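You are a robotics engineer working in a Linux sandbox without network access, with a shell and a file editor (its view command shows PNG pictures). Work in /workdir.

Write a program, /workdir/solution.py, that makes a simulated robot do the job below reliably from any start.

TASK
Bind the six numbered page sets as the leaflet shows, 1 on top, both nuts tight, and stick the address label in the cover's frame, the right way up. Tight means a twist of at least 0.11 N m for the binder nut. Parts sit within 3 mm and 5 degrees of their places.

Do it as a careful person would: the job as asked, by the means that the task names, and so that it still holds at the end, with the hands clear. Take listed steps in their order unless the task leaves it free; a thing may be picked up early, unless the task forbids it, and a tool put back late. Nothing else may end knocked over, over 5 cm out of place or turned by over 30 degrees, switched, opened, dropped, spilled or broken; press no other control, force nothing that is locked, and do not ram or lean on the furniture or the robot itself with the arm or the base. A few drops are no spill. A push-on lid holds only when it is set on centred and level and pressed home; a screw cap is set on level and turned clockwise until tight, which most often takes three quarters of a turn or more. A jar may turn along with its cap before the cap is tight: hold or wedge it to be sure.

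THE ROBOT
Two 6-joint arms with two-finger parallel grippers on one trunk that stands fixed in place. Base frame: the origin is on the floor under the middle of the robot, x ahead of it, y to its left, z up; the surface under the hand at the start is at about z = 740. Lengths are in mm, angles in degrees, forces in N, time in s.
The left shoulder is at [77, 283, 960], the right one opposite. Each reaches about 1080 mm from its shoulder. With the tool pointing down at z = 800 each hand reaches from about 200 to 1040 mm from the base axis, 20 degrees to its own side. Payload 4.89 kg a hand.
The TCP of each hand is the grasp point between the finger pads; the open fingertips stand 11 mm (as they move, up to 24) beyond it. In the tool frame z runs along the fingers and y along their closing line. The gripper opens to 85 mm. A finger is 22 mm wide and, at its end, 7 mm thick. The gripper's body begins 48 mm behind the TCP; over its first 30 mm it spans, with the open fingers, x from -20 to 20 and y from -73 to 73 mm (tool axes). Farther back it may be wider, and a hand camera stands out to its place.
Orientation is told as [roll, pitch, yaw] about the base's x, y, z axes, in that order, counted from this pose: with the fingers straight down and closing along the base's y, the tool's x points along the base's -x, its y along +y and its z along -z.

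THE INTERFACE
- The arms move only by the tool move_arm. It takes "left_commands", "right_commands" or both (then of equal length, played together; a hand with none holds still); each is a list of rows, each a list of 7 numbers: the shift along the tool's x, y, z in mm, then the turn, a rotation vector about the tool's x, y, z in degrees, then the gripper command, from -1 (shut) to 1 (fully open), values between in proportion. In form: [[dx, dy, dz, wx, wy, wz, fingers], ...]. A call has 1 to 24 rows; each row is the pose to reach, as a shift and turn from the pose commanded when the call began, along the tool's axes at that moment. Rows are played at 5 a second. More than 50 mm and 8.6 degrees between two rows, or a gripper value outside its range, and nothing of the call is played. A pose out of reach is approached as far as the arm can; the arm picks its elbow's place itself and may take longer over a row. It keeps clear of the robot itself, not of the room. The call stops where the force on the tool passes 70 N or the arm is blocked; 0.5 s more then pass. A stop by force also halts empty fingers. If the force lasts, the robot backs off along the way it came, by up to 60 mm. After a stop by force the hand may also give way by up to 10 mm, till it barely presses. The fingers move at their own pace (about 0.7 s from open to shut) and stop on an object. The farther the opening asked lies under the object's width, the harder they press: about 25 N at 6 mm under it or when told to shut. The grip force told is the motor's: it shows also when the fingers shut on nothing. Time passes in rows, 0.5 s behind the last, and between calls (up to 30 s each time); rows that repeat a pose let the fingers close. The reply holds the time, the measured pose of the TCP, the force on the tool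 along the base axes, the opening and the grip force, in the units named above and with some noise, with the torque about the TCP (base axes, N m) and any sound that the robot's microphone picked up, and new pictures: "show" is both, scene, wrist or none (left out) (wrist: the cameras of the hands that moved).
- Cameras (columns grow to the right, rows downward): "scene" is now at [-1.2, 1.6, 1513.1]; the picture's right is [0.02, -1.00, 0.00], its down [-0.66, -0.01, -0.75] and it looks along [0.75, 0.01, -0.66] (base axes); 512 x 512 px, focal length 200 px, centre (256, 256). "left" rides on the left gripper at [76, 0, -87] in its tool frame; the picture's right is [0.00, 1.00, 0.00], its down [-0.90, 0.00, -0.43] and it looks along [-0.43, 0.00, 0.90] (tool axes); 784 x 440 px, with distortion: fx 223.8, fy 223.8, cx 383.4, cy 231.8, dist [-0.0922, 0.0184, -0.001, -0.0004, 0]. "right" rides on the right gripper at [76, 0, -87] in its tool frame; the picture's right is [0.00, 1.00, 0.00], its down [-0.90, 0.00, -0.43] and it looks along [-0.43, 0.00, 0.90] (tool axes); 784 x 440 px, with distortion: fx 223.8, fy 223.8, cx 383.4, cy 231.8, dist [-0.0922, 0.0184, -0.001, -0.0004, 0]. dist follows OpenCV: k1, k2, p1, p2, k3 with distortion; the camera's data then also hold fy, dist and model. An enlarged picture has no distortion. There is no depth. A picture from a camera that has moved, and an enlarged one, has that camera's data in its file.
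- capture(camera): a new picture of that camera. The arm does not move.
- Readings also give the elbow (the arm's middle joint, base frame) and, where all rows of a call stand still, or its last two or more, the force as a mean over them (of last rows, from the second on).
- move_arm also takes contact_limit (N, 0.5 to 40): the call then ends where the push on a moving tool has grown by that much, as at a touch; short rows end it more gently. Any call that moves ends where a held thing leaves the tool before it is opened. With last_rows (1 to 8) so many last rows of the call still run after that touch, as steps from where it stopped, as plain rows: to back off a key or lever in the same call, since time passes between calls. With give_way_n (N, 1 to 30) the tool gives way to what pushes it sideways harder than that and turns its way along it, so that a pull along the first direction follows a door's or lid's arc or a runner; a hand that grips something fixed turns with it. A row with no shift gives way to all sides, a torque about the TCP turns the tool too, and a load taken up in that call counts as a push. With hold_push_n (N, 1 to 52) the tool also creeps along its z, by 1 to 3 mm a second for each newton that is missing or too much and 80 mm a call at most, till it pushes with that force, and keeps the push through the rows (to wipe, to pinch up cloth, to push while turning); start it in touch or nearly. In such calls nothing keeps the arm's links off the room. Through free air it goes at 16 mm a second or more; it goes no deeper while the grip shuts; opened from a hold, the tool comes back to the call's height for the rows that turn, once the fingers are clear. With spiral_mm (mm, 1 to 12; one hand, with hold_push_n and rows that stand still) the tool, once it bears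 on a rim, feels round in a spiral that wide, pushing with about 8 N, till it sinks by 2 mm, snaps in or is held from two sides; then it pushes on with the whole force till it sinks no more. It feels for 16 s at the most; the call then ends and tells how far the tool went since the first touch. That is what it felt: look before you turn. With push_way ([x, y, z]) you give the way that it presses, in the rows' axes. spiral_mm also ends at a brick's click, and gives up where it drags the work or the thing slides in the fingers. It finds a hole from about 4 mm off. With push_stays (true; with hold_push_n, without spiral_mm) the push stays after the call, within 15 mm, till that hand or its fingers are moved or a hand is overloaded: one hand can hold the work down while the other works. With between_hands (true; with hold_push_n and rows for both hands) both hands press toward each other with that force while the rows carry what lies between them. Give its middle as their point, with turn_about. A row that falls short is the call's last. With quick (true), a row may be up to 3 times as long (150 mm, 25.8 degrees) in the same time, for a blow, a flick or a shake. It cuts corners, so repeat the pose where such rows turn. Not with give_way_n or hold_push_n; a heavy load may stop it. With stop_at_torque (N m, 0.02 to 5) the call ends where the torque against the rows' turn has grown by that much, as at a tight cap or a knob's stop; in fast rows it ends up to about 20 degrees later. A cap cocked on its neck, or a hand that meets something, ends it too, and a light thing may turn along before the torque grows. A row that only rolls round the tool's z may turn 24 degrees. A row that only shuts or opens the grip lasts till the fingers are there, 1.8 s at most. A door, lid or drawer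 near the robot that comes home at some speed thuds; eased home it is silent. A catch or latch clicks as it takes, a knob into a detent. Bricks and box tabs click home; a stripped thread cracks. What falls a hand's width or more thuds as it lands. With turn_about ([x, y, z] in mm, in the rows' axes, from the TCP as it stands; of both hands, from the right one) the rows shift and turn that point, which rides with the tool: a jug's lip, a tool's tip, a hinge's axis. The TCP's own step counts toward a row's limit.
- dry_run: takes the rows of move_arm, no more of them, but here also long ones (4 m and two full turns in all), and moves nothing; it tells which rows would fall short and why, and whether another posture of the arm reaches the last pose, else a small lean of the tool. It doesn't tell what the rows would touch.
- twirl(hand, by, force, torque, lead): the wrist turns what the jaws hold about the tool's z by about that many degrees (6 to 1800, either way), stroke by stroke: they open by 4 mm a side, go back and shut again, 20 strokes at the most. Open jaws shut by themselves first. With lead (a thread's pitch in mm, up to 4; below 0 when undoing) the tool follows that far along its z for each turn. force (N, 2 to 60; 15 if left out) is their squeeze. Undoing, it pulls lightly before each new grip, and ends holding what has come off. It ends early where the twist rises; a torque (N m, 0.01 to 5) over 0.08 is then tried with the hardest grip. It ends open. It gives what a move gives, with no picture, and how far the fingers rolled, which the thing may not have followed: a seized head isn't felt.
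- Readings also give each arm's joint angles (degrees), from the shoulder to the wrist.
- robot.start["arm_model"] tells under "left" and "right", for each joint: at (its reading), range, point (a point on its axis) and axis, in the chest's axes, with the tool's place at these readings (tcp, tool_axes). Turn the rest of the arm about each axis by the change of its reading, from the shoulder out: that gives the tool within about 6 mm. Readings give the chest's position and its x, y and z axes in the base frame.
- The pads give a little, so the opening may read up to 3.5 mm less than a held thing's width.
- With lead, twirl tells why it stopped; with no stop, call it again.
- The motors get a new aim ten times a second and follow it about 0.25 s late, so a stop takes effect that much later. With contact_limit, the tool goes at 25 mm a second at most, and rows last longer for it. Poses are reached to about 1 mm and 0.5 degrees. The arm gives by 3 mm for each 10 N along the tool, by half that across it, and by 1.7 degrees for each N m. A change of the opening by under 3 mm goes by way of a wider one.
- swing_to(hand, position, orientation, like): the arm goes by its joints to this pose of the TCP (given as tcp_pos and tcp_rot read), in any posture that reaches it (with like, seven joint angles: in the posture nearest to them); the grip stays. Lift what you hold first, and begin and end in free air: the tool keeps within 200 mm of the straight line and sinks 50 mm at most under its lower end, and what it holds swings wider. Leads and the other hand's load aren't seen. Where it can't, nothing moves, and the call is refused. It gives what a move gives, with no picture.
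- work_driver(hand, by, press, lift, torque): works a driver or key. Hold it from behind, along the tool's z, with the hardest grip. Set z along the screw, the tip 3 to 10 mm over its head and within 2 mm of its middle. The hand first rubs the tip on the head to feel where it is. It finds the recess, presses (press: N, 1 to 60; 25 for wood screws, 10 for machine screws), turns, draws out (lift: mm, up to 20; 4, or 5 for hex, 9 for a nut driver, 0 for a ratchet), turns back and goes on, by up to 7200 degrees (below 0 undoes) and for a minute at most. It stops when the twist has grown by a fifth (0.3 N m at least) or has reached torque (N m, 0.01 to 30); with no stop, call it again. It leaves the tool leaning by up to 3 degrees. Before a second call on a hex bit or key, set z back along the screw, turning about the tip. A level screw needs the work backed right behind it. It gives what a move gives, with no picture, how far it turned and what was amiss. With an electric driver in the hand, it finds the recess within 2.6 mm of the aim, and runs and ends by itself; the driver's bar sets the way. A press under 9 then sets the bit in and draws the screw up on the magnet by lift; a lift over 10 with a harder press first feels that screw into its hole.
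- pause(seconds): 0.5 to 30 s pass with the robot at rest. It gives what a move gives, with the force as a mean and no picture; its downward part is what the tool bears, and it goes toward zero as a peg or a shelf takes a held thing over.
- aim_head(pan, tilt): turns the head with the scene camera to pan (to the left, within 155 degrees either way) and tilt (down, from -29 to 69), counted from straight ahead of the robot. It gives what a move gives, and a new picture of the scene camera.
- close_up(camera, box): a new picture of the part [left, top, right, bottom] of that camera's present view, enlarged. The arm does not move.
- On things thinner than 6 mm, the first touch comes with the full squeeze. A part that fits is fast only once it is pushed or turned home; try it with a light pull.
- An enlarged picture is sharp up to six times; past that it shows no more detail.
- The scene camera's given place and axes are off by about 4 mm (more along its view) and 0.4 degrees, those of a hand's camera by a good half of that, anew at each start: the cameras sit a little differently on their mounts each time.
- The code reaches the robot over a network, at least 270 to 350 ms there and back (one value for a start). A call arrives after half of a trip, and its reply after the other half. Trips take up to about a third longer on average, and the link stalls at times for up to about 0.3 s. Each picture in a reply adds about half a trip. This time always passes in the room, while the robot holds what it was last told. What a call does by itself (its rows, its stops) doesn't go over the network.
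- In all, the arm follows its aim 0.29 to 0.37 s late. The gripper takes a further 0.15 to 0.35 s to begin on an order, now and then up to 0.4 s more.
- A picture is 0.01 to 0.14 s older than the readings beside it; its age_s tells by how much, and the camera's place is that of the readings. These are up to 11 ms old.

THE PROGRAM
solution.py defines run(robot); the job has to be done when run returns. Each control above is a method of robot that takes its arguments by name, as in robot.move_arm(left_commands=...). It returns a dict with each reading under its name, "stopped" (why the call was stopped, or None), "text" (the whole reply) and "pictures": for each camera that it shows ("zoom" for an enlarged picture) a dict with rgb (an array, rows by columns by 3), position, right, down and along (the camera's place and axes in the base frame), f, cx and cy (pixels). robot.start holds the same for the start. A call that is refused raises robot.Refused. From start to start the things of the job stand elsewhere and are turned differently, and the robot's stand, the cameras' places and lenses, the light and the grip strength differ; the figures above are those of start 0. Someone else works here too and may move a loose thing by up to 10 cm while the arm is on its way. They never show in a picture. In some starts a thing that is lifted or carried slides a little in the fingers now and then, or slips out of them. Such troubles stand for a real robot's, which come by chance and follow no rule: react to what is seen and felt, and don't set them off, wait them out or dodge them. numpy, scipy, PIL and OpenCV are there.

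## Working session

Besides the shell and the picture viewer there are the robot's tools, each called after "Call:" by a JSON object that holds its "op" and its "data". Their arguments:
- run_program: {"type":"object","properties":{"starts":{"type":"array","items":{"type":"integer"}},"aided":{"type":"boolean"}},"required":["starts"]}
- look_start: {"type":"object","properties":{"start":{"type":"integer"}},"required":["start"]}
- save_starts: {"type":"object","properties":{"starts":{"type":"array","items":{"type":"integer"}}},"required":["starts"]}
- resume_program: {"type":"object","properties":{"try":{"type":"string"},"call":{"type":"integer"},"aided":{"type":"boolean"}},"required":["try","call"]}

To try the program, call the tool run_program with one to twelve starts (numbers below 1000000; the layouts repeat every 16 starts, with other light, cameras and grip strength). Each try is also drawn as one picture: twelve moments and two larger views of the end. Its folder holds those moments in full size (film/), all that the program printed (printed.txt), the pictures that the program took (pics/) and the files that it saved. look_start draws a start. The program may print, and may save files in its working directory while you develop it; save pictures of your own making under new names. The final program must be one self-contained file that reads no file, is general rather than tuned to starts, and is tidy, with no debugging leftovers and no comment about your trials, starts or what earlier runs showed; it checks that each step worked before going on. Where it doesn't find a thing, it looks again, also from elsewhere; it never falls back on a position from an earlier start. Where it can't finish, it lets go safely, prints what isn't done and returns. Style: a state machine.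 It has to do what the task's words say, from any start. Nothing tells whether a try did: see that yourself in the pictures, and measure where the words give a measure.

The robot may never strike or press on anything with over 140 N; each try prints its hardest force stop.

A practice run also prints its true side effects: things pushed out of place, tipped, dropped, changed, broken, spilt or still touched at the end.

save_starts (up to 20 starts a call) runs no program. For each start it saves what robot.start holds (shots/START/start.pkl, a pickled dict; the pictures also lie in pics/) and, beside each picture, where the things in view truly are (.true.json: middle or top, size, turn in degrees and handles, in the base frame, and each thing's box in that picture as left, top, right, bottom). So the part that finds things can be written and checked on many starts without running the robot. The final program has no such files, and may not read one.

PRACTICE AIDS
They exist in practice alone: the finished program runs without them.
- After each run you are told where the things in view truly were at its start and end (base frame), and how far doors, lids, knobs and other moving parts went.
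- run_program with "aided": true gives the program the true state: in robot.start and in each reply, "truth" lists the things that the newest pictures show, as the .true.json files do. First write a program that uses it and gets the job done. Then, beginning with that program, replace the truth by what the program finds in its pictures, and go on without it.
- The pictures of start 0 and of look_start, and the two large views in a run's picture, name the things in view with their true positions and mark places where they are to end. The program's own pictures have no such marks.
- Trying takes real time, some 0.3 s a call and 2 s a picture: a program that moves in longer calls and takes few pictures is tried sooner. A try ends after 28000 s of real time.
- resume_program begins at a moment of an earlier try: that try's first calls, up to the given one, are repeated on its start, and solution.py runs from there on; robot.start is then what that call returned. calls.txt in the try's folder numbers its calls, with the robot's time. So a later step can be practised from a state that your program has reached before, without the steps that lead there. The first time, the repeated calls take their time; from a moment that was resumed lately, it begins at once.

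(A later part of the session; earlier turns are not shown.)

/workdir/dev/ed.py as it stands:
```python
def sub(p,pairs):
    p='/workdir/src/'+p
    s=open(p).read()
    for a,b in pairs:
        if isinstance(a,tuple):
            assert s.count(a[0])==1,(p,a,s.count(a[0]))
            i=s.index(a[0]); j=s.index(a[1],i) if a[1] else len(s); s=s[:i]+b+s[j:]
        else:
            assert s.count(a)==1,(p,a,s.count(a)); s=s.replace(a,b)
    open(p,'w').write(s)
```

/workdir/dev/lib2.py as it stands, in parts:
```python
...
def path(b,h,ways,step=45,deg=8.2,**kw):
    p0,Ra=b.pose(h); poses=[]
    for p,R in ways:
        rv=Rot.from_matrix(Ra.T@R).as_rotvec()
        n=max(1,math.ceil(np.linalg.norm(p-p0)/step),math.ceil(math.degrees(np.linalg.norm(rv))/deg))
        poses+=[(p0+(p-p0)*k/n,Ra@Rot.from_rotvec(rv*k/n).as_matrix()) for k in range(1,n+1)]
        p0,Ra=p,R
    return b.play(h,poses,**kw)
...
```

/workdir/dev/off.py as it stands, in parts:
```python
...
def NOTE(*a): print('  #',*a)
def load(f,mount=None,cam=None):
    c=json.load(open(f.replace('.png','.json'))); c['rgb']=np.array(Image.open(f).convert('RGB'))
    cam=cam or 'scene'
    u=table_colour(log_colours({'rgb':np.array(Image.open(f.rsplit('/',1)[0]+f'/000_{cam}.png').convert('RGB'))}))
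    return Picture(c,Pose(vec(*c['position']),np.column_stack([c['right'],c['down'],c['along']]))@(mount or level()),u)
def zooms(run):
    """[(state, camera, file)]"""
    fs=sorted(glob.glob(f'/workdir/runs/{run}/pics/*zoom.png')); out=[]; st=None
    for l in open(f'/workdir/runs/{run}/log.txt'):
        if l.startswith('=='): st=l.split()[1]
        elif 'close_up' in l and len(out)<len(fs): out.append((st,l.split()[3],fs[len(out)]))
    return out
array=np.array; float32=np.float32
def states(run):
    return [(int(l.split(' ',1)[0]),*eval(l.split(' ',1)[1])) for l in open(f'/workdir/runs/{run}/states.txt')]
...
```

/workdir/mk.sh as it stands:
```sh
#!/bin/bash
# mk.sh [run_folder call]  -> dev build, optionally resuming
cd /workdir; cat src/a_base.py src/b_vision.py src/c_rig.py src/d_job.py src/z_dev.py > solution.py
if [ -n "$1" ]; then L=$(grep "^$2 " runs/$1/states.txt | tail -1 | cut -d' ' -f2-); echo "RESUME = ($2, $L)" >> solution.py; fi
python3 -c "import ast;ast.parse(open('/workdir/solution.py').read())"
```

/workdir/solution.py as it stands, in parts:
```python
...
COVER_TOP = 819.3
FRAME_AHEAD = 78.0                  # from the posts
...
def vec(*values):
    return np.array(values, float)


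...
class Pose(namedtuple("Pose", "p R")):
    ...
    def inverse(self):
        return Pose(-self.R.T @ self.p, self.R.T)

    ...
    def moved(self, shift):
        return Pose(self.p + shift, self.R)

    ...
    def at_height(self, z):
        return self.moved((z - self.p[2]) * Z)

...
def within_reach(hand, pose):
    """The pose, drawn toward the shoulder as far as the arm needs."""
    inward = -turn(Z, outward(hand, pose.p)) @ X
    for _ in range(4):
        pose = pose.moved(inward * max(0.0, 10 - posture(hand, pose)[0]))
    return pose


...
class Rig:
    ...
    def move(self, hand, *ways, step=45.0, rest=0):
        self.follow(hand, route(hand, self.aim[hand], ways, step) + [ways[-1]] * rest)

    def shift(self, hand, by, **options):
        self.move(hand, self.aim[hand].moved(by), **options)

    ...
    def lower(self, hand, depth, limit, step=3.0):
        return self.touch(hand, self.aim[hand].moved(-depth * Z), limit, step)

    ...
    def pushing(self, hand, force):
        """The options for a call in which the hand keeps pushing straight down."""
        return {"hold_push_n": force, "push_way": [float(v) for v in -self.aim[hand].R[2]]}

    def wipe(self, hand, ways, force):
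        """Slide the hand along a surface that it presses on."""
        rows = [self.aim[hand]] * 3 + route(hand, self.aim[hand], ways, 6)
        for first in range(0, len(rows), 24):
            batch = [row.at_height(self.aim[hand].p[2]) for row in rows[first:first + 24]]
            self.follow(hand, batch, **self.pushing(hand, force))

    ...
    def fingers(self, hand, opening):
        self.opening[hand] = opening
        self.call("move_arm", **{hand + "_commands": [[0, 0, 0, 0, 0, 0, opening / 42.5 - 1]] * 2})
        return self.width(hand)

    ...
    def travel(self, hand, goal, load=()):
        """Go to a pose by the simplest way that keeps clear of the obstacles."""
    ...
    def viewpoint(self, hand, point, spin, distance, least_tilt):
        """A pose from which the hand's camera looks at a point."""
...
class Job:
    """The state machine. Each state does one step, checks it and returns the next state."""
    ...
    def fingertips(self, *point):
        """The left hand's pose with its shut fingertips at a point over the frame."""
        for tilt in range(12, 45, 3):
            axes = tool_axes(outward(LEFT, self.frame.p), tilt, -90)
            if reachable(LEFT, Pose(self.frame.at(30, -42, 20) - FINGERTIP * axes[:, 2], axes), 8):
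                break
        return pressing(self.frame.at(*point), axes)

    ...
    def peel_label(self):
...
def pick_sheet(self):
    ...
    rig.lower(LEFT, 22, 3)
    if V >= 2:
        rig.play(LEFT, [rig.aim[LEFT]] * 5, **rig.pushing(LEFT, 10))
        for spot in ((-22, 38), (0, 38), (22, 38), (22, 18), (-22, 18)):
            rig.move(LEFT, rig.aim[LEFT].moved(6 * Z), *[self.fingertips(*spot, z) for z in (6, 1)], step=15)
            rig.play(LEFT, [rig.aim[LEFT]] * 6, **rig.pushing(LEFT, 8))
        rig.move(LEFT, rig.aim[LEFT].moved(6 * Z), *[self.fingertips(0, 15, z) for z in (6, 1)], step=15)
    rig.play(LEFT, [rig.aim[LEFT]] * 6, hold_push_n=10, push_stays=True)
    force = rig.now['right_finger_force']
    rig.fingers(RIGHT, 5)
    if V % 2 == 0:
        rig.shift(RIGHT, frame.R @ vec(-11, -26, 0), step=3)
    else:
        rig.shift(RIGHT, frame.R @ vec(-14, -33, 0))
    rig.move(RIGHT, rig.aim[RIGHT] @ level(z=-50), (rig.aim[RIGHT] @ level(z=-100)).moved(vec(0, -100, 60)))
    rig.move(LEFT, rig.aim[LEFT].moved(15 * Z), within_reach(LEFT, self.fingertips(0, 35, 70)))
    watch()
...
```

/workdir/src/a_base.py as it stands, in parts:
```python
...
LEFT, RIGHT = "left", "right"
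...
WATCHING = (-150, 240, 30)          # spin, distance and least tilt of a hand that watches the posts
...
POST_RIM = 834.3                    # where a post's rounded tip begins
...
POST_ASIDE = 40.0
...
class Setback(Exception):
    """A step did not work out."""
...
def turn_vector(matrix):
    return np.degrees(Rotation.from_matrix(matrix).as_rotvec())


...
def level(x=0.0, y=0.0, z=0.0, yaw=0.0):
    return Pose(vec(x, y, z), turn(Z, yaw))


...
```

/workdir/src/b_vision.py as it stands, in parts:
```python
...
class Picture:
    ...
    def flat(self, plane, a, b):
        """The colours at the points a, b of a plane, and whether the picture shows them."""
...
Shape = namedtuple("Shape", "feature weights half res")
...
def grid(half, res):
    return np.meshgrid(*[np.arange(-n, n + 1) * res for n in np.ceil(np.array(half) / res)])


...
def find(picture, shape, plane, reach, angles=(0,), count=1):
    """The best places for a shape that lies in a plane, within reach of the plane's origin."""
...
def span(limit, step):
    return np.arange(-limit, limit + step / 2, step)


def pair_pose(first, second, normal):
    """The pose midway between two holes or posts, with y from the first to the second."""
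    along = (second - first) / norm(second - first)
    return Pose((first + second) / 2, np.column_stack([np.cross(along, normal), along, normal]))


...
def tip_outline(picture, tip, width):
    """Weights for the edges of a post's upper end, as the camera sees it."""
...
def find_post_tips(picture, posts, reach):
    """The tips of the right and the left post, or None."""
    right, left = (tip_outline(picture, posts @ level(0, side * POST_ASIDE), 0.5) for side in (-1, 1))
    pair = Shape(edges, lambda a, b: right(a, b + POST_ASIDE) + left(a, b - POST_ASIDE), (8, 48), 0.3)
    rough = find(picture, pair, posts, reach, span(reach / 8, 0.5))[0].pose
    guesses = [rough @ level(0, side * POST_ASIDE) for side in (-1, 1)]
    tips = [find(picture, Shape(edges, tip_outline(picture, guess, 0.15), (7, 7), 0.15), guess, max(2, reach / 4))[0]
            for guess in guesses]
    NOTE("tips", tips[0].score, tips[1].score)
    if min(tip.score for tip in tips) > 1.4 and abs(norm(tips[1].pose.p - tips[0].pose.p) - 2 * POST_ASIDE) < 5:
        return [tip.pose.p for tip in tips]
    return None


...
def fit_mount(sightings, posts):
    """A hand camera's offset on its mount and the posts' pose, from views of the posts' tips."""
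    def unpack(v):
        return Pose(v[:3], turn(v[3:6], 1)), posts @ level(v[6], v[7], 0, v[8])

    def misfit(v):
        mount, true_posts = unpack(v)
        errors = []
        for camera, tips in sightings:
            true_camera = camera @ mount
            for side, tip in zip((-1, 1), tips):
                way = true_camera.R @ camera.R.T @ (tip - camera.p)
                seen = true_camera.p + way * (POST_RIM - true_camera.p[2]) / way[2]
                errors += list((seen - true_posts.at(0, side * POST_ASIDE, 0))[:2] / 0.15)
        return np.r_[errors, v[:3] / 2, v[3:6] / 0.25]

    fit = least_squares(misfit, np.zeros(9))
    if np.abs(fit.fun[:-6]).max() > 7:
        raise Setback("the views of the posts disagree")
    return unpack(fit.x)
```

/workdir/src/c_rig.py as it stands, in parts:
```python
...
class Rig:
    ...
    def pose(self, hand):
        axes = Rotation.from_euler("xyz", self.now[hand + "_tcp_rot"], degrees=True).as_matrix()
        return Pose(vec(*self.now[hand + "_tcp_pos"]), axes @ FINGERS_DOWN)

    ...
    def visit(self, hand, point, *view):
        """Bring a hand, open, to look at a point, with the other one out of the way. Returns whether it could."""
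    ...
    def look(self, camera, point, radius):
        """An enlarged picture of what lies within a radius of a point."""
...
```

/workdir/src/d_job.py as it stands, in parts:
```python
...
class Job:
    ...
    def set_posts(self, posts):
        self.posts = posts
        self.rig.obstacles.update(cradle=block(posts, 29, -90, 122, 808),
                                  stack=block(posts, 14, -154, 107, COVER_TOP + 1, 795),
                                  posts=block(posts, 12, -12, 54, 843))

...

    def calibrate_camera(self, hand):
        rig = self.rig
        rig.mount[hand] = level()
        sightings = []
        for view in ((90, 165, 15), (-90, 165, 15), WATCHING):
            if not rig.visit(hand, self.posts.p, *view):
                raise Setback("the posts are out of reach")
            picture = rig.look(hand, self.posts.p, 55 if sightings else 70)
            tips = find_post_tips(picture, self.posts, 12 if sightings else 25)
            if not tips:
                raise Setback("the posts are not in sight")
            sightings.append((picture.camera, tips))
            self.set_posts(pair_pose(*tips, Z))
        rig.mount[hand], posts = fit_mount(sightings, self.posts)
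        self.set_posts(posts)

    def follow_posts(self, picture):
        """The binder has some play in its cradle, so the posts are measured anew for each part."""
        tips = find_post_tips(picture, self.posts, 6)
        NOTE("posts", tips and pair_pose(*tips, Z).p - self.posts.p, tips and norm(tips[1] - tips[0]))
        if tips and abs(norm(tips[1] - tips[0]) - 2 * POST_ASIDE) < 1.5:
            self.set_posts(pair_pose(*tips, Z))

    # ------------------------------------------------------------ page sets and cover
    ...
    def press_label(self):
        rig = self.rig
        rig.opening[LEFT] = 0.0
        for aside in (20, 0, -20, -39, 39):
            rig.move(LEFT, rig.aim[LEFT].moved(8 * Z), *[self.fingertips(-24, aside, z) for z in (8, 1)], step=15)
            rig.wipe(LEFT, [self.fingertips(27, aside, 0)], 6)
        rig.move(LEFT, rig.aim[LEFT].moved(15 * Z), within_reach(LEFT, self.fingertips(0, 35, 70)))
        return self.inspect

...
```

```bash
cd /workdir; for r in runs/042_start* runs/041_start*; do echo -n "$r: "; for h in l r; do echo -n " $h "; grep -E "^[0-9]+ [0-9.]+ $h " $r/log.txt | sed -nE 's/.* w (0\.[0-9]) ([0-9.]+).*/\2/p' | sort -n | awk '{a[NR]=$1} END{printf "%s/%s/%s", a[1], a[int((NR+1)/2)], a[NR]}'; done; echo -n " nut "; grep -E "^[0-9]+ [0-9.]+ [lr] " $r/log.txt | sed -nE 's/.* w (2[12]\.[0-9]) ([0-9.]+).*/\2/p' | sort -n | awk '{a[NR]=$1} END{printf "%s", a[int((NR+1)/2)]}';  echo -n " sheet "; grep -E "^[0-9]+ [0-9.]+ [lr] " $r/log.txt | sed -nE 's/.* w (2\.[0-9]) ([0-9.]+).*/\2/p' | sort -n | awk '{a[NR]=$1} END{printf "%s", a[int((NR+1)/2)]}'; grep -h RESULT $r/log.txt | cut -c1-70 | tr -d '\n'; echo; done; python3 - <<'EOF'
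from PIL import Image
import glob
f=sorted(glob.glob('/workdir/runs/042_start103/pics/*_zoom.png')); print(f[6:14])
EOF
```

```text
runs/042_start100:  l 15.8/16.3/16.9 r 12.6/12.9/13.2 nut  sheet    # RESULT 1 12.2 [-0.2  -1.71] 0.0 [ 1.78 -2.07] 0.0
runs/042_start101:  l 19.7/20.2/20.5 r 17.5/17.6/17.9 nut  sheet    # RESULT 1 17.7 [-0.77 -2.21] 0.0 [ 1.66 -2.24] -0.5
runs/042_start102:  l 16.2/16.8/19.0 r 15.5/15.5/15.6 nut  sheet    # RESULT 0 15.4 [ 1.03 -1.67] 0.0 [ 1.78 -2.13] 0.0
runs/042_start103:  l // r // nut  sheet 
runs/042_start104:  l 21.1/22.4/30.5 r 28.7/28.9/29.2 nut  sheet    # RESULT 3 29.5 [-2.25 -1.05] -0.5 [ 1.75 -1.38] -2.0
runs/042_start105:  l 23.3/26.5/27.0 r 25.1/25.2/25.6 nut  sheet    # RESULT 2 25.4 [ 1.11 -1.5 ] 0.0 [ 2.41 -1.82] 0.0
runs/042_start106:  l 30.5/31.5/35.8 r 36.2/36.3/37.2 nut  sheet    # RESULT 2 36.3 [ 1.61 -2.84] -1.5 [ 1.08 -3.12] -2.5
runs/042_start107:  l 15.6/20.8/21.9 r 18.2/18.5/18.7 nut  sheet    # RESULT 3 18.7 [ 2.26 -1.68] -2.5 [ 1.06 19.27] 15.0
runs/042_start108:  l 34.9/35.4/36.0 r 36.2/36.2/36.7 nut  sheet    # RESULT 0 35.9 [-0.52 -4.4 ] -2.5 [ 1.04 -4.78] -2.0
runs/042_start109:  l 18.1/18.5/19.2 r 15.2/15.2/15.5 nut  sheet    # RESULT 1 15.4 [-2.02 -1.96] 0.0 [ 1.95 -2.64] -0.5
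runs/042_start110:  l 30.0/30.5/31.4 r 30.0/30.2/30.5 nut  sheet    # RESULT 1 30.1 [-2.84 -7.47] -0.5 [-0.73 -7.44] -0.5
runs/042_start111:  l 22.7/25.7/26.4 r 24.2/24.3/24.5 nut  sheet    # RESULT 1 24.1 [-1.22 -2.  ] 0.5 [ 2.21 -2.12] -0.5
runs/041_start12:  l 29.7/29.9/30.5 r 33.6/34.2/34.9 nut  sheet    # RESULT 0 33.9 [ 0.47 -2.54 -1.2 ] -1.5
runs/041_start55:  l // r 13.1/13.4/14.0 nut 21.8 sheet 16.5
runs/041_start58:  l // r 25.2/26.0/34.1 nut 41.8 sheet 35.9
runs/041_start60:  l 32.9/33.2/33.7 r 34.2/34.2/34.6 nut  sheet    # RESULT 1 33.7 [-1.43 -0.64 -1.2 ] -0.5
runs/041_start65:  l 28.6/28.6/28.6 r 28.3/28.8/29.4 nut 35.8 sheet 30.1
runs/041_start77:  l // r // nut 31.8 sheet 26.3
['/workdir/runs/042_start103/pics/014_zoom.png', '/workdir/runs/042_start103/pics/018_zoom.png', '/workdir/runs/042_start103/pics/022_zoom.png', '/workdir/runs/042_start103/pics/026_zoom.png', '/workdir/runs/042_start103/pics/031_zoom.png', '/workdir/runs/042_start103/pics/035_zoom.png', '/workdir/runs/042_start103/pics/043_zoom.png', '/workdir/runs/042_start103/pics/044_zoom.png']
```

View /workdir/runs/042_start103/pics/035_zoom.png

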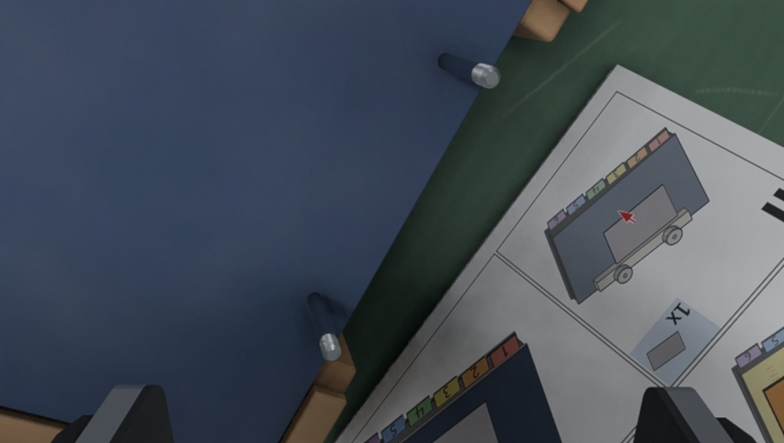

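```bash
cd /workdir; cat dev/off.py; grep -E "close_up right" runs/042_start103/log.txt | head -3; grep -h "# tips" runs/0{37,39,42}_start*/log.txt | awk '{m=($3<$4)?$3:$4; b=int(m*4)/4; h[b]++} END{for(k in h) print k, h[k]}' | sort -n
```

```text
import sys,glob,json
exec(''.join(open('/workdir/src/'+f).read() for f in('a_base.py','b_vision.py','c_rig.py','d_job.py')))
from truth import L
from PIL import Image
np.set_printoptions(precision=2,suppress=True,linewidth=200)
def NOTE(*a): print('  #',*a)
def load(f,mount=None,cam=None):
    c=json.load(open(f.replace('.png','.json'))); c['rgb']=np.array(Image.open(f).convert('RGB'))
    cam=cam or 'scene'
    u=table_colour(log_colours({'rgb':np.array(Image.open(f.rsplit('/',1)[0]+f'/000_{cam}.png').convert('RGB'))}))
    return Picture(c,Pose(vec(*c['position']),np.column_stack([c['right'],c['down'],c['along']]))@(mount or level()),u)
def zooms(run):
    """[(state, camera, file)]"""
    fs=sorted(glob.glob(f'/workdir/runs/{run}/pics/*zoom.png')); out=[]; st=None
    for l in open(f'/workdir/runs/{run}/log.txt'):
        if l.startswith('=='): st=l.split()[1]
        elif 'close_up' in l and len(out)<len(fs): out.append((st,l.split()[3],fs[len(out)]))
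    return out
array=np.array; float32=np.float32
def states(run):
    return [(int(l.split(' ',1)[0]),*eval(l.split(' ',1)[1])) for l in open(f'/workdir/runs/{run}/states.txt')]
def lay(run): return L[int(run.split('start')[1])%16]
25 46.3 close_up right [848.5, 56.0, 899.6] [-14.9, -0.1, 120.1]
28 54.2 close_up right [865.6, 24.8, 899.0] [15.1, -0.1, -59.9]
55 106.2 close_up right [848.4, 56.4, 900.6] [-14.9, 0.1, 119.8]
0.5 2
1.25 5
1.5 35
1.75 35
2 90
2.25 32
2.5 54
2.75 111
3 74
3.25 64
3.5 60
3.75 15
4 9
4.25 1
```

```bash
cd /workdir/dev; cat > t43.py <<'EOF'
from off import *
run='042_start103'
z=zooms(run)
posts=level(872,50,POST_RIM)
for k in (10,11):
    st,cam,f=z[k]; pic=load(f,cam=cam)
    for dx,dy in ((0,0),(2,1),(-2,2)):
        t=find_post_tips(pic,posts@level(dx,dy),12); print(f[-12:],t)
    right, left = (tip_outline(pic, posts @ level(0, side * POST_ASIDE), 0.5) for side in (-1, 1))
    pair = Shape(edges, lambda a, b: right(a, b + POST_ASIDE) + left(a, b - POST_ASIDE), (8, 48), 0.3)
    for h in find(pic,pair,posts,12,span(1.5,0.5),3): print(h.score,h.pose.p,h.pose.yaw)
    ims=[]
    for s in (-1,1):
        g=posts@level(0,40*s)
        for h in find(pic, Shape(edges, tip_outline(pic, g, 0.15), (7, 7), 0.15), g, 12,count=2): print('  ',s,h.score,h.pose.p)
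        c,_=pic.flat(g,*grid((15,15),0.1)); ims.append((np.exp(c-c.max())*255).astype(np.uint8))
    Image.fromarray(np.hstack(ims)).save('/tmp/tips%d.png'%k)
EOF
python3 t43.py
```

```text
  # tips 3.555154323577881 2.378753900527954
031_zoom.png [array([870.01,   7.76, 834.3 ]), array([870.48,  90.73, 834.3 ])]
  # tips 3.533142328262329 2.3455543518066406
031_zoom.png [array([870.01,   7.76, 834.3 ]), array([870.48,  90.71, 834.3 ])]
  # tips 3.565763473510742 2.4338059425354004
031_zoom.png [array([870.01,   7.76, 834.3 ]), array([870.48,  90.76, 834.3 ])]
1.3050395250320435 [870.19  47.73 834.3 ] 0.0
0.5877493619918823 [884.    52.09 834.3 ] -0.5
0.5583704710006714 [884.    42.42 834.3 ] -0.5
   -1 3.527308940887451 [870.02   7.76 834.3 ]
   -1 1.0481653213500977 [878.88   5.7  834.3 ]
   1 3.0373928546905518 [870.51  91.29 834.3 ]
   1 1.1660752296447754 [869.75  81.92 834.3 ]
  # tips 2.909646511077881 1.501243233680725
035_zoom.png [array([873.49,   8.37, 834.3 ]), array([870.88,  87.35, 834.3 ])]
  # tips 2.940200090408325 1.4766254425048828
035_zoom.png [array([873.49,   8.37, 834.3 ]), array([870.89,  87.35, 834.3 ])]
  # tips 2.8954906463623047 1.5043725967407227
035_zoom.png [array([873.49,   8.37, 834.3 ]), array([870.89,  87.35, 834.3 ])]
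1.0497158765792847 [872.31  48.29 834.3 ] 1.5000000000000002
0.7229592204093933 [870.73  57.54 834.3 ] -0.5
0.5098598003387451 [881.54  44.24 834.3 ] -1.5000000000000002
   -1 2.9628028869628906 [873.49   8.37 834.3 ]
   -1 1.1893281936645508 [880.72   4.35 834.3 ]
   1 3.1168532371520996 [873.94  92.78 834.3 ]
   1 1.1751705408096313 [870.9   85.64 834.3 ]
```

```bash
cd /workdir; cat > /tmp/e.py <<'EOF'
import sys; sys.path.insert(0,'/workdir/dev')
from ed import sub
sub('b_vision.py',[
(("    guesses = [rough @ level(0, side * POST_ASIDE) for side in (-1, 1)]","    NOTE(\"tips\""),
"""    guesses = [rough @ level(0, side * POST_ASIDE) for side in (-1, 1)]
    play = reach / 2 - 1
    tips = [find(picture, Shape(edges, tip_outline(picture, guess, 0.15), (7, 7), 0.15), guess, play)[0]
            for guess in guesses]
"""),
("- 2 * POST_ASIDE) < 5:","- 2 * POST_ASIDE) < 9:"),
('''"""A hand camera's offset on its mount and the posts' pose, from views of the posts' tips."""''','''"""A hand camera's offset on its mount and the posts' pose from views of their tips, or None if these disagree."""'''),
("""    if np.abs(fit.fun[:-6]).max() > 7:
        raise Setback("the views of the posts disagree")
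    return unpack(fit.x)
""","""    return unpack(fit.x) if np.abs(fit.fun[:-6]).max() < 7 else None
"""),
("return np.r_[errors, v[:3] / 2, v[3:6] / 0.25]","return np.r_[errors, v[:3] / (2, 2, 4), v[3:6] / 0.25]"),
])
sub('d_job.py',[
(("    def calibrate_camera(self, hand):","    def follow_posts("),
'''    def calibrate_camera(self, hand):
        """Look at the posts from several sides, until three views agree."""
        rig = self.rig
        rig.mount[hand] = level()
        sightings = []
        for view in ((90, 165, 15), (-90, 165, 15), WATCHING, (-60, 190, 21), (60, 190, 21), (130, 220, 27)):
            if not rig.visit(hand, self.posts.p, *view):
                continue
            picture = rig.look(hand, self.posts.p, 55 if sightings else 70)
            tips = find_post_tips(picture, self.posts, 16 if sightings else 25)
            if not tips:
                continue
            self.set_posts(pair_pose(*tips, Z))
            for earlier in itertools.combinations(sightings, 2):
                fit = fit_mount([*earlier, (picture.camera, tips)], self.posts)
                if fit:
                    rig.mount[hand] = fit[0]
                    self.set_posts(fit[1])
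                    return
            sightings.append((picture.camera, tips))
        raise Setback("the posts are not in sight")

'''),
("for z in (8, 1)], step=15)","for z in (9, 2)], step=15)"),
])
EOF
python3 /tmp/e.py; cd dev; cat > t44.py <<'EOF'
from off import *
import off
off.NOTE=lambda *a:None
run='042_start103'
z=zooms(run); print([(i,c) for i,(s,c,f) in enumerate(z) if c=='right'])
ks=[i for i,(s,c,f) in enumerate(z) if c=='right'][-3:]
posts=level(872,50,POST_RIM); S=[]
for k in ks:
    pic=load(z[k][2],cam='right'); t=find_post_tips(pic,posts,16); print(t); S.append((pic.camera,t)); posts=pair_pose(*t,Z)
m,p=fit_mount(S,posts); print(m.p,turn_vector(m.R),p.p,p.yaw)
M=[]
for r in sorted(glob.glob('/workdir/runs/0[34][792]_start*')):
    r=r.split('/')[-1]
    try: st=states(r)
    except Exception as e: continue
    for n,name,d,rg in st:
        if d['calibrated']:
            M+=[np.r_[rg['mount'][h].p,turn_vector(rg['mount'][h].R)] for h in(LEFT,RIGHT)]; break
M=np.array(M); print(len(M),M.mean(0),M.std(0),np.abs(M).max(0))
EOF
timeout 300 python3 t44.py
```

```text
[(10, 'right'), (11, 'right'), (22, 'right'), (23, 'right'), (34, 'right'), (35, 'right'), (36, 'right'), (47, 'right'), (48, 'right'), (49, 'right')]
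[array([870.59,   7.62, 834.3 ]), array([870.99,  91.06, 834.3 ])]
[array([873.47,   8.44, 834.3 ]), array([873.99,  92.73, 834.3 ])]
[array([873.06,   7.88, 834.3 ]), array([873.41,  90.82, 834.3 ])]
[-1.77 -1.1   7.53] [-0.09  0.11  0.02] [872.08  50.06 834.3 ] -0.26963583524049545
70 [ 0.13 -0.62  0.9  -0.07 -0.09 -0.  ] [1.27 1.5  2.61 0.17 0.17 0.04] [3.36 4.45 7.01 0.43 0.43 0.16]
```

```bash
cd /workdir; cat > dev/exp_label2.py <<'EOF'

import os
def pick_sheet(self):
    global COVER_TOP
    if hasattr(self, 'did'): return None
    self.did = True
    rig = self.rig; COVER_TOP = 802.0; self.set_posts(self.posts)
    self.peel_label()
    frame = self.frame = (self.posts @ level(-FRAME_AHEAD)).at_height(COVER_TOP)
    def watch():
        rig.opening[LEFT] = 85.0; rig.travel(LEFT, rig.viewpoint(LEFT, frame.p, -150, 215, 18))
        self.follow_posts(rig.look(LEFT, self.posts.p, 60))
    def rel(plane):
        return self.posts.inverse() @ find(rig.look(LEFT, frame.p, 70), self.print, plane, 22, span(15, 0.5))[0].pose
    watch()
    grip = self.grasp.grip; wanted = frame @ level(-0.4, 1.0, 1.5); aim = wanted @ level(z=8.5)
    rig.move(RIGHT, aim @ level(-70, -60, 60) @ grip, aim @ level(z=36) @ grip); rig.move(RIGHT, aim @ grip, step=6)
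    a = rel(wanted)
    V = int.from_bytes(os.urandom(2), 'big') % 2
    rig.opening[LEFT] = 0.0
    rig.move(LEFT, within_reach(LEFT, self.fingertips(6, 35, 70)), self.fingertips(6, 20, 16))
    rig.lower(LEFT, 22, 3)
    if V == 1:
        rig.play(LEFT, [rig.aim[LEFT]] * 6, **rig.pushing(LEFT, 12))
        for spot in ((6, 39), (24, 39), (24, 20), (24, 2), (6, 2)):
            rig.move(LEFT, rig.aim[LEFT].moved(9 * Z), *[self.fingertips(*spot, z) for z in (9, 4)], step=15)
            rig.play(LEFT, [rig.aim[LEFT]] * 6, **rig.pushing(LEFT, 12))
    rig.play(LEFT, [rig.aim[LEFT]] * 8, hold_push_n=20 if V == 0 else 15, push_stays=True)
    force = rig.now['right_finger_force']
    rig.fingers(RIGHT, 5)
    for k in range(6):
        rig.shift(RIGHT, frame.R @ vec(-11, -26, 0) / 6, step=2.5); NOTE('pull', rig.force(RIGHT), rig.force(LEFT))
    rig.move(RIGHT, rig.aim[RIGHT] @ level(z=-50), (rig.aim[RIGHT] @ level(z=-100)).moved(vec(0, -100, 60)))
    rig.move(LEFT, rig.aim[LEFT].moved(20 * Z), within_reach(LEFT, self.fingertips(0, 35, 70)))
    watch()
    b = rel(frame.moved(0.3 * Z))
    rig.opening[LEFT] = 0.0
    rig.move(LEFT, within_reach(LEFT, self.fingertips(0, 35, 70)), self.fingertips(0, 20, 16))
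    for aside in (20, 0, -20, -39, 39):
        rig.move(LEFT, rig.aim[LEFT].moved(8 * Z), *[self.fingertips(-6, aside, z) for z in (9, 2)], step=15)
        rig.wipe(LEFT, [self.fingertips(27, aside, 0)], 6)
    rig.move(LEFT, rig.aim[LEFT].moved(15 * Z), within_reach(LEFT, self.fingertips(0, 35, 70))); watch()
    c = rel(frame.moved(0.3 * Z))
    NOTE('RESULT', V, force, (b.p - a.p)[:2], b.yaw - a.yaw, (c.p - a.p)[:2], c.yaw - a.yaw)
    return None
Job.pick_sheet = pick_sheet
EOF
./mk.sh; cat dev/exp_label2.py >> solution.py
```

```text
(no output)
```

Call:
{"op": "run_program", "data": {"starts": [12,60,104,106,108,110,58,65,103], "aided": true}}

```text
start 12: the program ran to its end; ended at 177 s after 90 calls; force stops 0; side effects: none; picture: runs/043_start12/film.png
truly, at the start (base frame, mm): red page set middle [755.0, 340.0, 839.0], turned -90.0 degrees; orange page set middle [857.0, 340.0, 851.0], turned -90.0 degrees; yellow page set middle [687.0, 340.0, 831.0], turned -90.0 degrees; green page set middle [823.0, 340.0, 847.0], turned -90.0 degrees; blue page set middle [721.0, 340.0, 835.0], turned -90.0 degrees; purple page set middle [789.0, 340.0, 843.0], turned -90.0 degrees; front cover middle [891.0, 340.0, 846.0], turned -90.0 degrees; address label middle [876.0, -253.0, 815.0], turned -89.0 degrees; clamp bar middle [752.0, -115.0, 744.0], turned 1.0 degrees; binder nut middle [832.0, -223.0, 746.0], turned 29.0 degrees; binder nut middle [715.0, -287.0, 746.0], turned 124.0 degrees; post binder middle [810.0, 50.0, 818.0], turned -90.0 degrees
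truly, at the end (base frame, mm): red page set middle [755.0, 340.0, 839.0], turned -90.0 degrees; orange page set middle [857.0, 340.0, 851.0], turned -90.0 degrees; yellow page set middle [687.0, 340.0, 831.0], turned -90.0 degrees; green page set middle [823.0, 340.0, 847.0], turned -90.0 degrees; blue page set middle [721.0, 340.0, 835.0], turned -90.0 degrees; purple page set middle [789.0, 340.0, 843.0], turned -90.0 degrees; front cover middle [891.0, 340.0, 846.0], turned -90.0 degrees; address label middle [794.0, 51.0, 803.0], turned -90.0 degrees; clamp bar middle [752.0, -115.0, 744.0], turned 1.0 degrees; binder nut middle [832.0, -223.0, 746.0], turned 29.0 degrees; binder nut middle [715.0, -287.0, 746.0], turned 124.0 degrees; post binder middle [812.0, 49.0, 818.0], turned -90.0 degrees; leaflet middle [1054.0, 141.0, 873.0], turned -90.0 degrees; label feeder middle [925.0, -252.0, 777.0], turned -89.0 degrees
Not done: page set 6, page set 5, page set 4, page set 3, page set 2, page set 1, front cover, clamp bar, nut, nut, label

start 60: the program ran to its end; ended at 172 s after 90 calls; force stops 0; side effects: none; picture: runs/043_start60/film.png
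truly, at the start (base frame, mm): red page set middle [755.0, 340.0, 839.0], turned -90.0 degrees; orange page set middle [857.0, 340.0, 851.0], turned -90.0 degrees; yellow page set middle [687.0, 340.0, 831.0], turned -90.0 degrees; green page set middle [823.0, 340.0, 847.0], turned -90.0 degrees; blue page set middle [721.0, 340.0, 835.0], turned -90.0 degrees; purple page set middle [789.0, 340.0, 843.0], turned -90.0 degrees; front cover middle [891.0, 340.0, 846.0], turned -90.0 degrees; address label middle [876.0, -253.0, 815.0], turned -89.0 degrees; clamp bar middle [752.0, -115.0, 744.0], turned 1.0 degrees; binder nut middle [832.0, -223.0, 746.0], turned 29.0 degrees; binder nut middle [715.0, -287.0, 746.0], turned 124.0 degrees
truly, at the end (base frame, mm): red page set middle [755.0, 340.0, 839.0], turned -90.0 degrees; orange page set middle [857.0, 340.0, 851.0], turned -90.0 degrees; yellow page set middle [687.0, 340.0, 831.0], turned -90.0 degrees; green page set middle [823.0, 340.0, 847.0], turned -90.0 degrees; blue page set middle [721.0, 340.0, 835.0], turned -90.0 degrees; purple page set middle [789.0, 340.0, 843.0], turned -90.0 degrees; front cover middle [891.0, 340.0, 846.0], turned -90.0 degrees; address label middle [793.0, 51.0, 803.0], turned -90.0 degrees; clamp bar middle [752.0, -115.0, 744.0], turned 1.0 degrees; binder nut middle [832.0, -223.0, 746.0], turned 29.0 degrees; binder nut middle [715.0, -287.0, 746.0], turned 124.0 degrees; post binder middle [812.0, 49.0, 818.0], turned -90.0 degrees; leaflet middle [1054.0, 141.0, 873.0], turned -90.0 degrees; label feeder middle [925.0, -252.0, 777.0], turned -89.0 degrees
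Not done: page set 6, page set 5, page set 4, page set 3, page set 2, page set 1, front cover, clamp bar, nut, nut, label

start 104: the program ran to its end; ended at 169 s after 90 calls; force stops 0; side effects: none; picture: runs/043_start104/film.png
truly, at the start (base frame, mm): red page set middle [755.0, 340.0, 839.0], turned -90.0 degrees; orange page set middle [857.0, 340.0, 851.0], turned -90.0 degrees; yellow page set middle [687.0, 340.0, 831.0], turned -90.0 degrees; green page set middle [823.0, 340.0, 847.0], turned -90.0 degrees; blue page set middle [721.0, 340.0, 835.0], turned -90.0 degrees; purple page set middle [789.0, 340.0, 843.0], turned -90.0 degrees; front cover middle [891.0, 340.0, 846.0], turned -90.0 degrees; address label middle [851.0, -256.0, 815.0], turned -104.0 degrees; clamp bar middle [683.0, -249.0, 744.0], turned -51.0 degrees; binder nut middle [889.0, -136.0, 746.0], turned -102.0 degrees; binder nut middle [722.0, -109.0, 746.0], turned 58.0 degrees
truly, at the end (base frame, mm): red page set middle [755.0, 340.0, 839.0], turned -90.0 degrees; orange page set middle [857.0, 340.0, 851.0], turned -90.0 degrees; yellow page set middle [687.0, 340.0, 831.0], turned -90.0 degrees; green page set middle [823.0, 340.0, 847.0], turned -90.0 degrees; blue page set middle [721.0, 340.0, 835.0], turned -90.0 degrees; purple page set middle [789.0, 340.0, 843.0], turned -90.0 degrees; front cover middle [891.0, 340.0, 846.0], turned -90.0 degrees; address label middle [795.0, 47.0, 803.0], turned -91.0 degrees; clamp bar middle [683.0, -249.0, 744.0], turned -51.0 degrees; binder nut middle [889.0, -136.0, 746.0], turned -102.0 degrees; binder nut middle [722.0, -109.0, 746.0], turned 58.0 degrees; post binder middle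 [811.0, 49.0, 818.0], turned -90.0 degrees; label feeder middle [899.0, -267.0, 777.0], turned -104.0 degrees; leaflet middle [1100.0, -65.0, 873.0], turned -87.0 degrees
Not done: page set 6, page set 5, page set 4, page set 3, page set 2, page set 1, front cover, clamp bar, nut, nut, label

start 106: the program ran to its end; ended at 179 s after 91 calls; force stops 0; side effects: none; picture: runs/043_start106/film.png
truly, at the start (base frame, mm): red page set middle [755.0, 90.0, 839.0], turned -90.0 degrees; orange page set middle [857.0, 90.0, 851.0], turned -90.0 degrees; yellow page set middle [687.0, 90.0, 831.0], turned -90.0 degrees; green page set middle [823.0, 90.0, 847.0], turned -90.0 degrees; blue page set middle [721.0, 90.0, 835.0], turned -90.0 degrees; purple page set middle [789.0, 90.0, 843.0], turned -90.0 degrees; front cover middle [891.0, 90.0, 846.0], turned -90.0 degrees; address label middle [743.0, -595.0, 815.0], turned -75.0 degrees; clamp bar middle [931.0, -78.0, 744.0], turned 104.0 degrees; binder nut middle [843.0, -450.0, 746.0], turned -95.0 degrees; binder nut middle [765.0, -377.0, 746.0], turned 75.0 degrees; post binder middle [810.0, -200.0, 818.0], turned -90.0 degrees
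truly, at the end (base frame, mm): red page set middle [755.0, 90.0, 839.0], turned -90.0 degrees; orange page set middle [857.0, 90.0, 851.0], turned -90.0 degrees; yellow page set middle [687.0, 90.0, 831.0], turned -90.0 degrees; green page set middle [823.0, 90.0, 847.0], turned -90.0 degrees; blue page set middle [721.0, 90.0, 835.0], turned -90.0 degrees; purple page set middle [789.0, 90.0, 843.0], turned -90.0 degrees; front cover middle [891.0, 90.0, 846.0], turned -90.0 degrees; address label middle [794.0, -200.0, 803.0], turned -91.0 degrees; clamp bar middle [931.0, -78.0, 744.0], turned 104.0 degrees; binder nut middle [843.0, -450.0, 746.0], turned -95.0 degrees; binder nut middle [765.0, -377.0, 746.0], turned 75.0 degrees; post binder middle [811.0, -202.0, 818.0], turned -90.0 degrees; label feeder middle [790.0, -582.0, 777.0], turned -75.0 degrees; leaflet middle [1147.0, -293.0, 873.0], turned -85.0 degrees
Not done: page set 6, page set 5, page set 4, page set 3, page set 2, page set 1, front cover, clamp bar, nut, nut, label

start 108: the program ran to its end; ended at 190 s after 101 calls; force stops 0; side effects: none; picture: runs/043_start108/film.png
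truly, at the start (base frame, mm): red page set middle [755.0, 340.0, 839.0], turned -90.0 degrees; orange page set middle [857.0, 340.0, 851.0], turned -90.0 degrees; yellow page set middle [687.0, 340.0, 831.0], turned -90.0 degrees; green page set middle [823.0, 340.0, 847.0], turned -90.0 degrees; blue page set middle [721.0, 340.0, 835.0], turned -90.0 degrees; purple page set middle [789.0, 340.0, 843.0], turned -90.0 degrees; front cover middle [891.0, 340.0, 846.0], turned -90.0 degrees; address label middle [876.0, -253.0, 815.0], turned -89.0 degrees; clamp bar middle [752.0, -115.0, 744.0], turned 1.0 degrees; binder nut middle [832.0, -223.0, 746.0], turned 29.0 degrees; binder nut middle [715.0, -287.0, 746.0], turned 124.0 degrees; post binder middle [810.0, 50.0, 818.0], turned -90.0 degrees; label feeder middle [925.0, -252.0, 777.0], turned -89.0 degrees
truly, at the end (base frame, mm): red page set middle [755.0, 340.0, 839.0], turned -90.0 degrees; orange page set middle [857.0, 340.0, 851.0], turned -90.0 degrees; yellow page set middle [687.0, 340.0, 831.0], turned -90.0 degrees; green page set middle [823.0, 340.0, 847.0], turned -90.0 degrees; blue page set middle [721.0, 340.0, 835.0], turned -90.0 degrees; purple page set middle [789.0, 340.0, 843.0], turned -90.0 degrees; front cover middle [891.0, 340.0, 846.0], turned -90.0 degrees; address label middle [793.0, 51.0, 803.0], turned -90.0 degrees; clamp bar middle [752.0, -115.0, 744.0], turned 1.0 degrees; binder nut middle [832.0, -223.0, 746.0], turned 29.0 degrees; binder nut middle [715.0, -287.0, 746.0], turned 124.0 degrees; post binder middle [812.0, 48.0, 818.0], turned -90.0 degrees; leaflet middle [1054.0, 141.0, 873.0], turned -90.0 degrees; label feeder middle [925.0, -252.0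, 777.0], turned -89.0 degrees
Not done: page set 6, page set 5, page set 4, page set 3, page set 2, page set 1, front cover, clamp bar, nut, nut, label

start 110: the program ran to its end; ended at 193 s after 102 calls; force stops 0; side effects: none; picture: runs/043_start110/film.png
truly, at the start (base frame, mm): red page set middle [805.0, 190.0, 839.0], turned -90.0 degrees; orange page set middle [907.0, 190.0, 851.0], turned -90.0 degrees; yellow page set middle [737.0, 190.0, 831.0], turned -90.0 degrees; green page set middle [873.0, 190.0, 847.0], turned -90.0 degrees; blue page set middle [771.0, 190.0, 835.0], turned -90.0 degrees; purple page set middle [839.0, 190.0, 843.0], turned -90.0 degrees; front cover middle [941.0, 190.0, 846.0], turned -90.0 degrees; address label middle [724.0, -498.0, 815.0], turned -78.0 degrees; clamp bar middle [945.0, -340.0, 744.0], turned 67.0 degrees; binder nut middle [702.0, -345.0, 746.0], turned 89.0 degrees; binder nut middle [806.0, -264.0, 746.0], turned -93.0 degrees; post binder middle [860.0, -100.0, 818.0], turned -90.0 degrees
truly, at the end (base frame, mm): red page set middle [805.0, 190.0, 839.0], turned -90.0 degrees; orange page set middle [907.0, 190.0, 851.0], turned -90.0 degrees; yellow page set middle [737.0, 190.0, 831.0], turned -90.0 degrees; green page set middle [873.0, 190.0, 847.0], turned -90.0 degrees; blue page set middle [771.0, 190.0, 835.0], turned -90.0 degrees; purple page set middle [839.0, 190.0, 843.0], turned -90.0 degrees; front cover middle [941.0, 190.0, 846.0], turned -90.0 degrees; address label middle [839.0, -99.0, 803.0], turned -90.0 degrees; clamp bar middle [945.0, -340.0, 744.0], turned 67.0 degrees; binder nut middle [702.0, -345.0, 746.0], turned 89.0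 degrees; binder nut middle [806.0, -264.0, 746.0], turned -93.0 degrees; post binder middle [861.0, -102.0, 818.0], turned -90.0 degrees; label feeder middle [771.0, -487.0, 777.0], turned -78.0 degrees; leaflet middle [1165.0, -19.0, 873.0], turned -70.0 degrees
Not done: page set 6, page set 5, page set 4, page set 3, page set 2, page set 1, front cover, clamp bar, nut, nut, label

start 58: the program ran to its end; ended at 197 s after 102 calls; force stops 0; side effects: none; picture: runs/043_start58/film.png
truly, at the start (base frame, mm): red page set middle [755.0, 90.0, 839.0], turned -90.0 degrees; orange page set middle [857.0, 90.0, 851.0], turned -90.0 degrees; yellow page set middle [687.0, 90.0, 831.0], turned -90.0 degrees; green page set middle [823.0, 90.0, 847.0], turned -90.0 degrees; blue page set middle [721.0, 90.0, 835.0], turned -90.0 degrees; purple page set middle [789.0, 90.0, 843.0], turned -90.0 degrees; front cover middle [891.0, 90.0, 846.0], turned -90.0 degrees; address label middle [743.0, -595.0, 815.0], turned -75.0 degrees; clamp bar middle [931.0, -78.0, 744.0], turned 104.0 degrees; binder nut middle [843.0, -450.0, 746.0], turned -95.0 degrees; binder nut middle [765.0, -377.0, 746.0], turned 75.0 degrees; post binder middle [810.0, -200.0, 818.0], turned -90.0 degrees
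truly, at the end (base frame, mm): red page set middle [755.0, 90.0, 839.0], turned -90.0 degrees; orange page set middle [857.0, 90.0, 851.0], turned -90.0 degrees; yellow page set middle [687.0, 90.0, 831.0], turned -90.0 degrees; green page set middle [823.0, 90.0, 847.0], turned -90.0 degrees; blue page set middle [721.0, 90.0, 835.0], turned -90.0 degrees; purple page set middle [789.0, 90.0, 843.0], turned -90.0 degrees; front cover middle [891.0, 90.0, 846.0], turned -90.0 degrees; address label middle [794.0, -200.0, 803.0], turned -89.0 degrees; clamp bar middle [931.0, -78.0, 744.0], turned 104.0 degrees; binder nut middle [843.0, -450.0, 746.0], turned -95.0 degrees; binder nut middle [765.0, -377.0, 746.0], turned 75.0 degrees; post binder middle [811.0, -202.0, 818.0], turned -90.0 degrees; label feeder middle [790.0, -582.0, 777.0], turned -75.0 degrees; leaflet middle [1147.0, -293.0, 873.0], turned -85.0 degrees
Not done: page set 6, page set 5, page set 4, page set 3, page set 2, page set 1, front cover, clamp bar, nut, nut, label

start 65: the program ran to its end; ended at 174 s after 90 calls; force stops 0; side effects: none; picture: runs/043_start65/film.png
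truly, at the start (base frame, mm): red page set middle [805.0, 390.0, 839.0], turned -90.0 degrees; orange page set middle [907.0, 390.0, 851.0], turned -90.0 degrees; yellow page set middle [737.0, 390.0, 831.0], turned -90.0 degrees; green page set middle [873.0, 390.0, 847.0], turned -90.0 degrees; blue page set middle [771.0, 390.0, 835.0], turned -90.0 degrees; purple page set middle [839.0, 390.0, 843.0], turned -90.0 degrees; front cover middle [941.0, 390.0, 846.0], turned -90.0 degrees; address label middle [835.0, -320.0, 815.0], turned -69.0 degrees; clamp bar middle [1001.0, 57.0, 744.0], turned 109.0 degrees; binder nut middle [751.0, -171.0, 746.0], turned -49.0 degrees; binder nut middle [740.0, -16.0, 746.0], turned -126.0 degrees; post binder middle [860.0, 100.0, 818.0], turned -90.0 degrees
truly, at the end (base frame, mm): red page set middle [805.0, 390.0, 839.0], turned -90.0 degrees; orange page set middle [907.0, 390.0, 851.0], turned -90.0 degrees; yellow page set middle [737.0, 390.0, 831.0], turned -90.0 degrees; green page set middle [873.0, 390.0, 847.0], turned -90.0 degrees; blue page set middle [771.0, 390.0, 835.0], turned -90.0 degrees; purple page set middle [839.0, 390.0, 843.0], turned -90.0 degrees; front cover middle [941.0, 390.0, 846.0], turned -90.0 degrees; address label middle [846.0, 97.0, 803.0], turned -92.0 degrees; clamp bar middle [1001.0, 57.0, 744.0], turned 109.0 degrees; binder nut middle [751.0, -171.0, 746.0], turned -49.0 degrees; binder nut middle [740.0, -16.0, 746.0], turned -126.0 degrees; post binder middle [862.0, 98.0, 818.0], turned -90.0 degrees; label feeder middle [879.0, -302.0, 777.0], turned -70.0 degrees; leaflet middle [1165.0, 25.0, 873.0], turned -88.0 degrees
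Not done: page set 6, page set 5, page set 4, page set 3, page set 2, page set 1, front cover, clamp bar, nut, nut, label

start 103: the program ran to its end; ended at 176 s after 90 calls; force stops 0; side effects: none; picture: runs/043_start103/film.png
truly, at the start (base frame, mm): red page set middle [755.0, 340.0, 839.0], turned -90.0 degrees; orange page set middle [857.0, 340.0, 851.0], turned -90.0 degrees; yellow page set middle [687.0, 340.0, 831.0], turned -90.0 degrees; green page set middle [823.0, 340.0, 847.0], turned -90.0 degrees; blue page set middle [721.0, 340.0, 835.0], turned -90.0 degrees; purple page set middle [789.0, 340.0, 843.0], turned -90.0 degrees; front cover middle [891.0, 340.0, 846.0], turned -90.0 degrees; address label middle [771.0, -290.0, 815.0], turned -98.0 degrees; clamp bar middle [705.0, 33.0, 744.0], turned 58.0 degrees; binder nut middle [778.0, -123.0, 746.0], turned 94.0 degrees; binder nut middle [726.0, -78.0, 746.0], turned -35.0 degrees
truly, at the end (base frame, mm): red page set middle [755.0, 340.0, 839.0], turned -90.0 degrees; orange page set middle [857.0, 340.0, 851.0], turned -90.0 degrees; yellow page set middle [687.0, 340.0, 831.0], turned -90.0 degrees; green page set middle [823.0, 340.0, 847.0], turned -90.0 degrees; blue page set middle [721.0, 340.0, 835.0], turned -90.0 degrees; purple page set middle [789.0, 340.0, 843.0], turned -90.0 degrees; front cover middle [891.0, 340.0, 846.0], turned -90.0 degrees; address label middle [798.0, 48.0, 803.0], turned -90.0 degrees; clamp bar middle [705.0, 33.0, 744.0], turned 58.0 degrees; binder nut middle [778.0, -123.0, 746.0], turned 94.0 degrees; binder nut middle [726.0, -78.0, 746.0], turned -35.0 degrees; post binder middle [812.0, 48.0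, 818.0], turned -90.0 degrees; label feeder middle [819.0, -297.0, 777.0], turned -98.0 degrees; leaflet middle [1032.0, -91.0, 873.0], turned -96.0 degrees
Not done: page set 6, page set 5, page set 4, page set 3, page set 2, page set 1, front cover, clamp bar, nut, nut, label
```

```bash
cd /workdir; grep RESULT runs/043_start*/log.txt | sort -k4,4 | cut -c1-150; grep SETB runs/043_start*/log.txt; for s in 108 110 106; do grep "# pull" runs/043_start$s/log.txt; echo; done
```

```text
runs/043_start103/log.txt:   # RESULT 0 35.3 [ 0.01 -0.71] 0.04 [-0.16 -0.67] -0.582
runs/043_start104/log.txt:   # RESULT 0 29.6 [ 0.32 -0.81] -1.01 [ 0.3  -0.81] -1.028
runs/043_start106/log.txt:   # RESULT 0 36.1 [-0.06 -0.53] -0.984 [-0.19 -0.48] -1.499
runs/043_start12/log.txt:   # RESULT 0 34.4 [-0.92 -0.13] -0.651 [-0.79 -0.32] -0.523
runs/043_start60/log.txt:   # RESULT 0 34.6 [-1.15  0.25] -0.697 [-1.11  0.22] -0.607
runs/043_start65/log.txt:   # RESULT 0 28.1 [ 0.22 -0.67] 0.444 [ 0.21 -0.5 ] -0.052
runs/043_start108/log.txt:   # RESULT 1 36.2 [-2.7   1.47] -0.026 [-2.42  1.37] 1.032
runs/043_start110/log.txt:   # RESULT 1 30.4 [-2.65  1.71] -0.532 [-2.61  1.64] -0.045
runs/043_start58/log.txt:   # RESULT 1 34.3 [-2.29  1.3 ] 1.518 [-2.32  1.62] 0.973
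   # pull [5.5 7.7 2.5] [ 0.1 -1.2 13.4]
   # pull [0.8 2.1 2.6] [-1.6 -0.4 15. ]
   # pull [0.1 1.8 2.2] [ 0.  -0.4 15. ]
   # pull [-0.4  1.2  3.1] [ 0.1  0.9 13.4]
   # pull [0.1 1.4 2.6] [-0.7 -0.1 14.7]
   # pull [0.3 1.  2.1] [-1.1  0.3 13.7]

   # pull [2.1 4.3 4. ] [-0.6  1.2 15. ]
   # pull [0.2 2.3 2.7] [-0.4  1.4 14.5]
   # pull [1.5 0.6 2.5] [-0.3  1.5 15.2]
   # pull [0.3 1.1 2.2] [-2.7  1.6 14.7]
   # pull [0.5 1.6 2.6] [-2.7  1.5 15.5]
   # pull [0.1 1.3 2.1] [-2.7  2.4 15.6]

   # pull [0.8 2.2 2.1] [-5.5  4.9 17.9]
   # pull [0.1 1.2 2.6] [-4.   3.1 18.1]
   # pull [0.1 0.2 3.4] [-2.6  2.3 18.5]
   # pull [1.1 1.8 2.8] [-2.4  1.9 19. ]
   # pull [0.6 1.  2.5] [-2.9  1.1 18.1]
   # pull [1.2 1.8 2.6] [-3.1  2.4 19.4]
```

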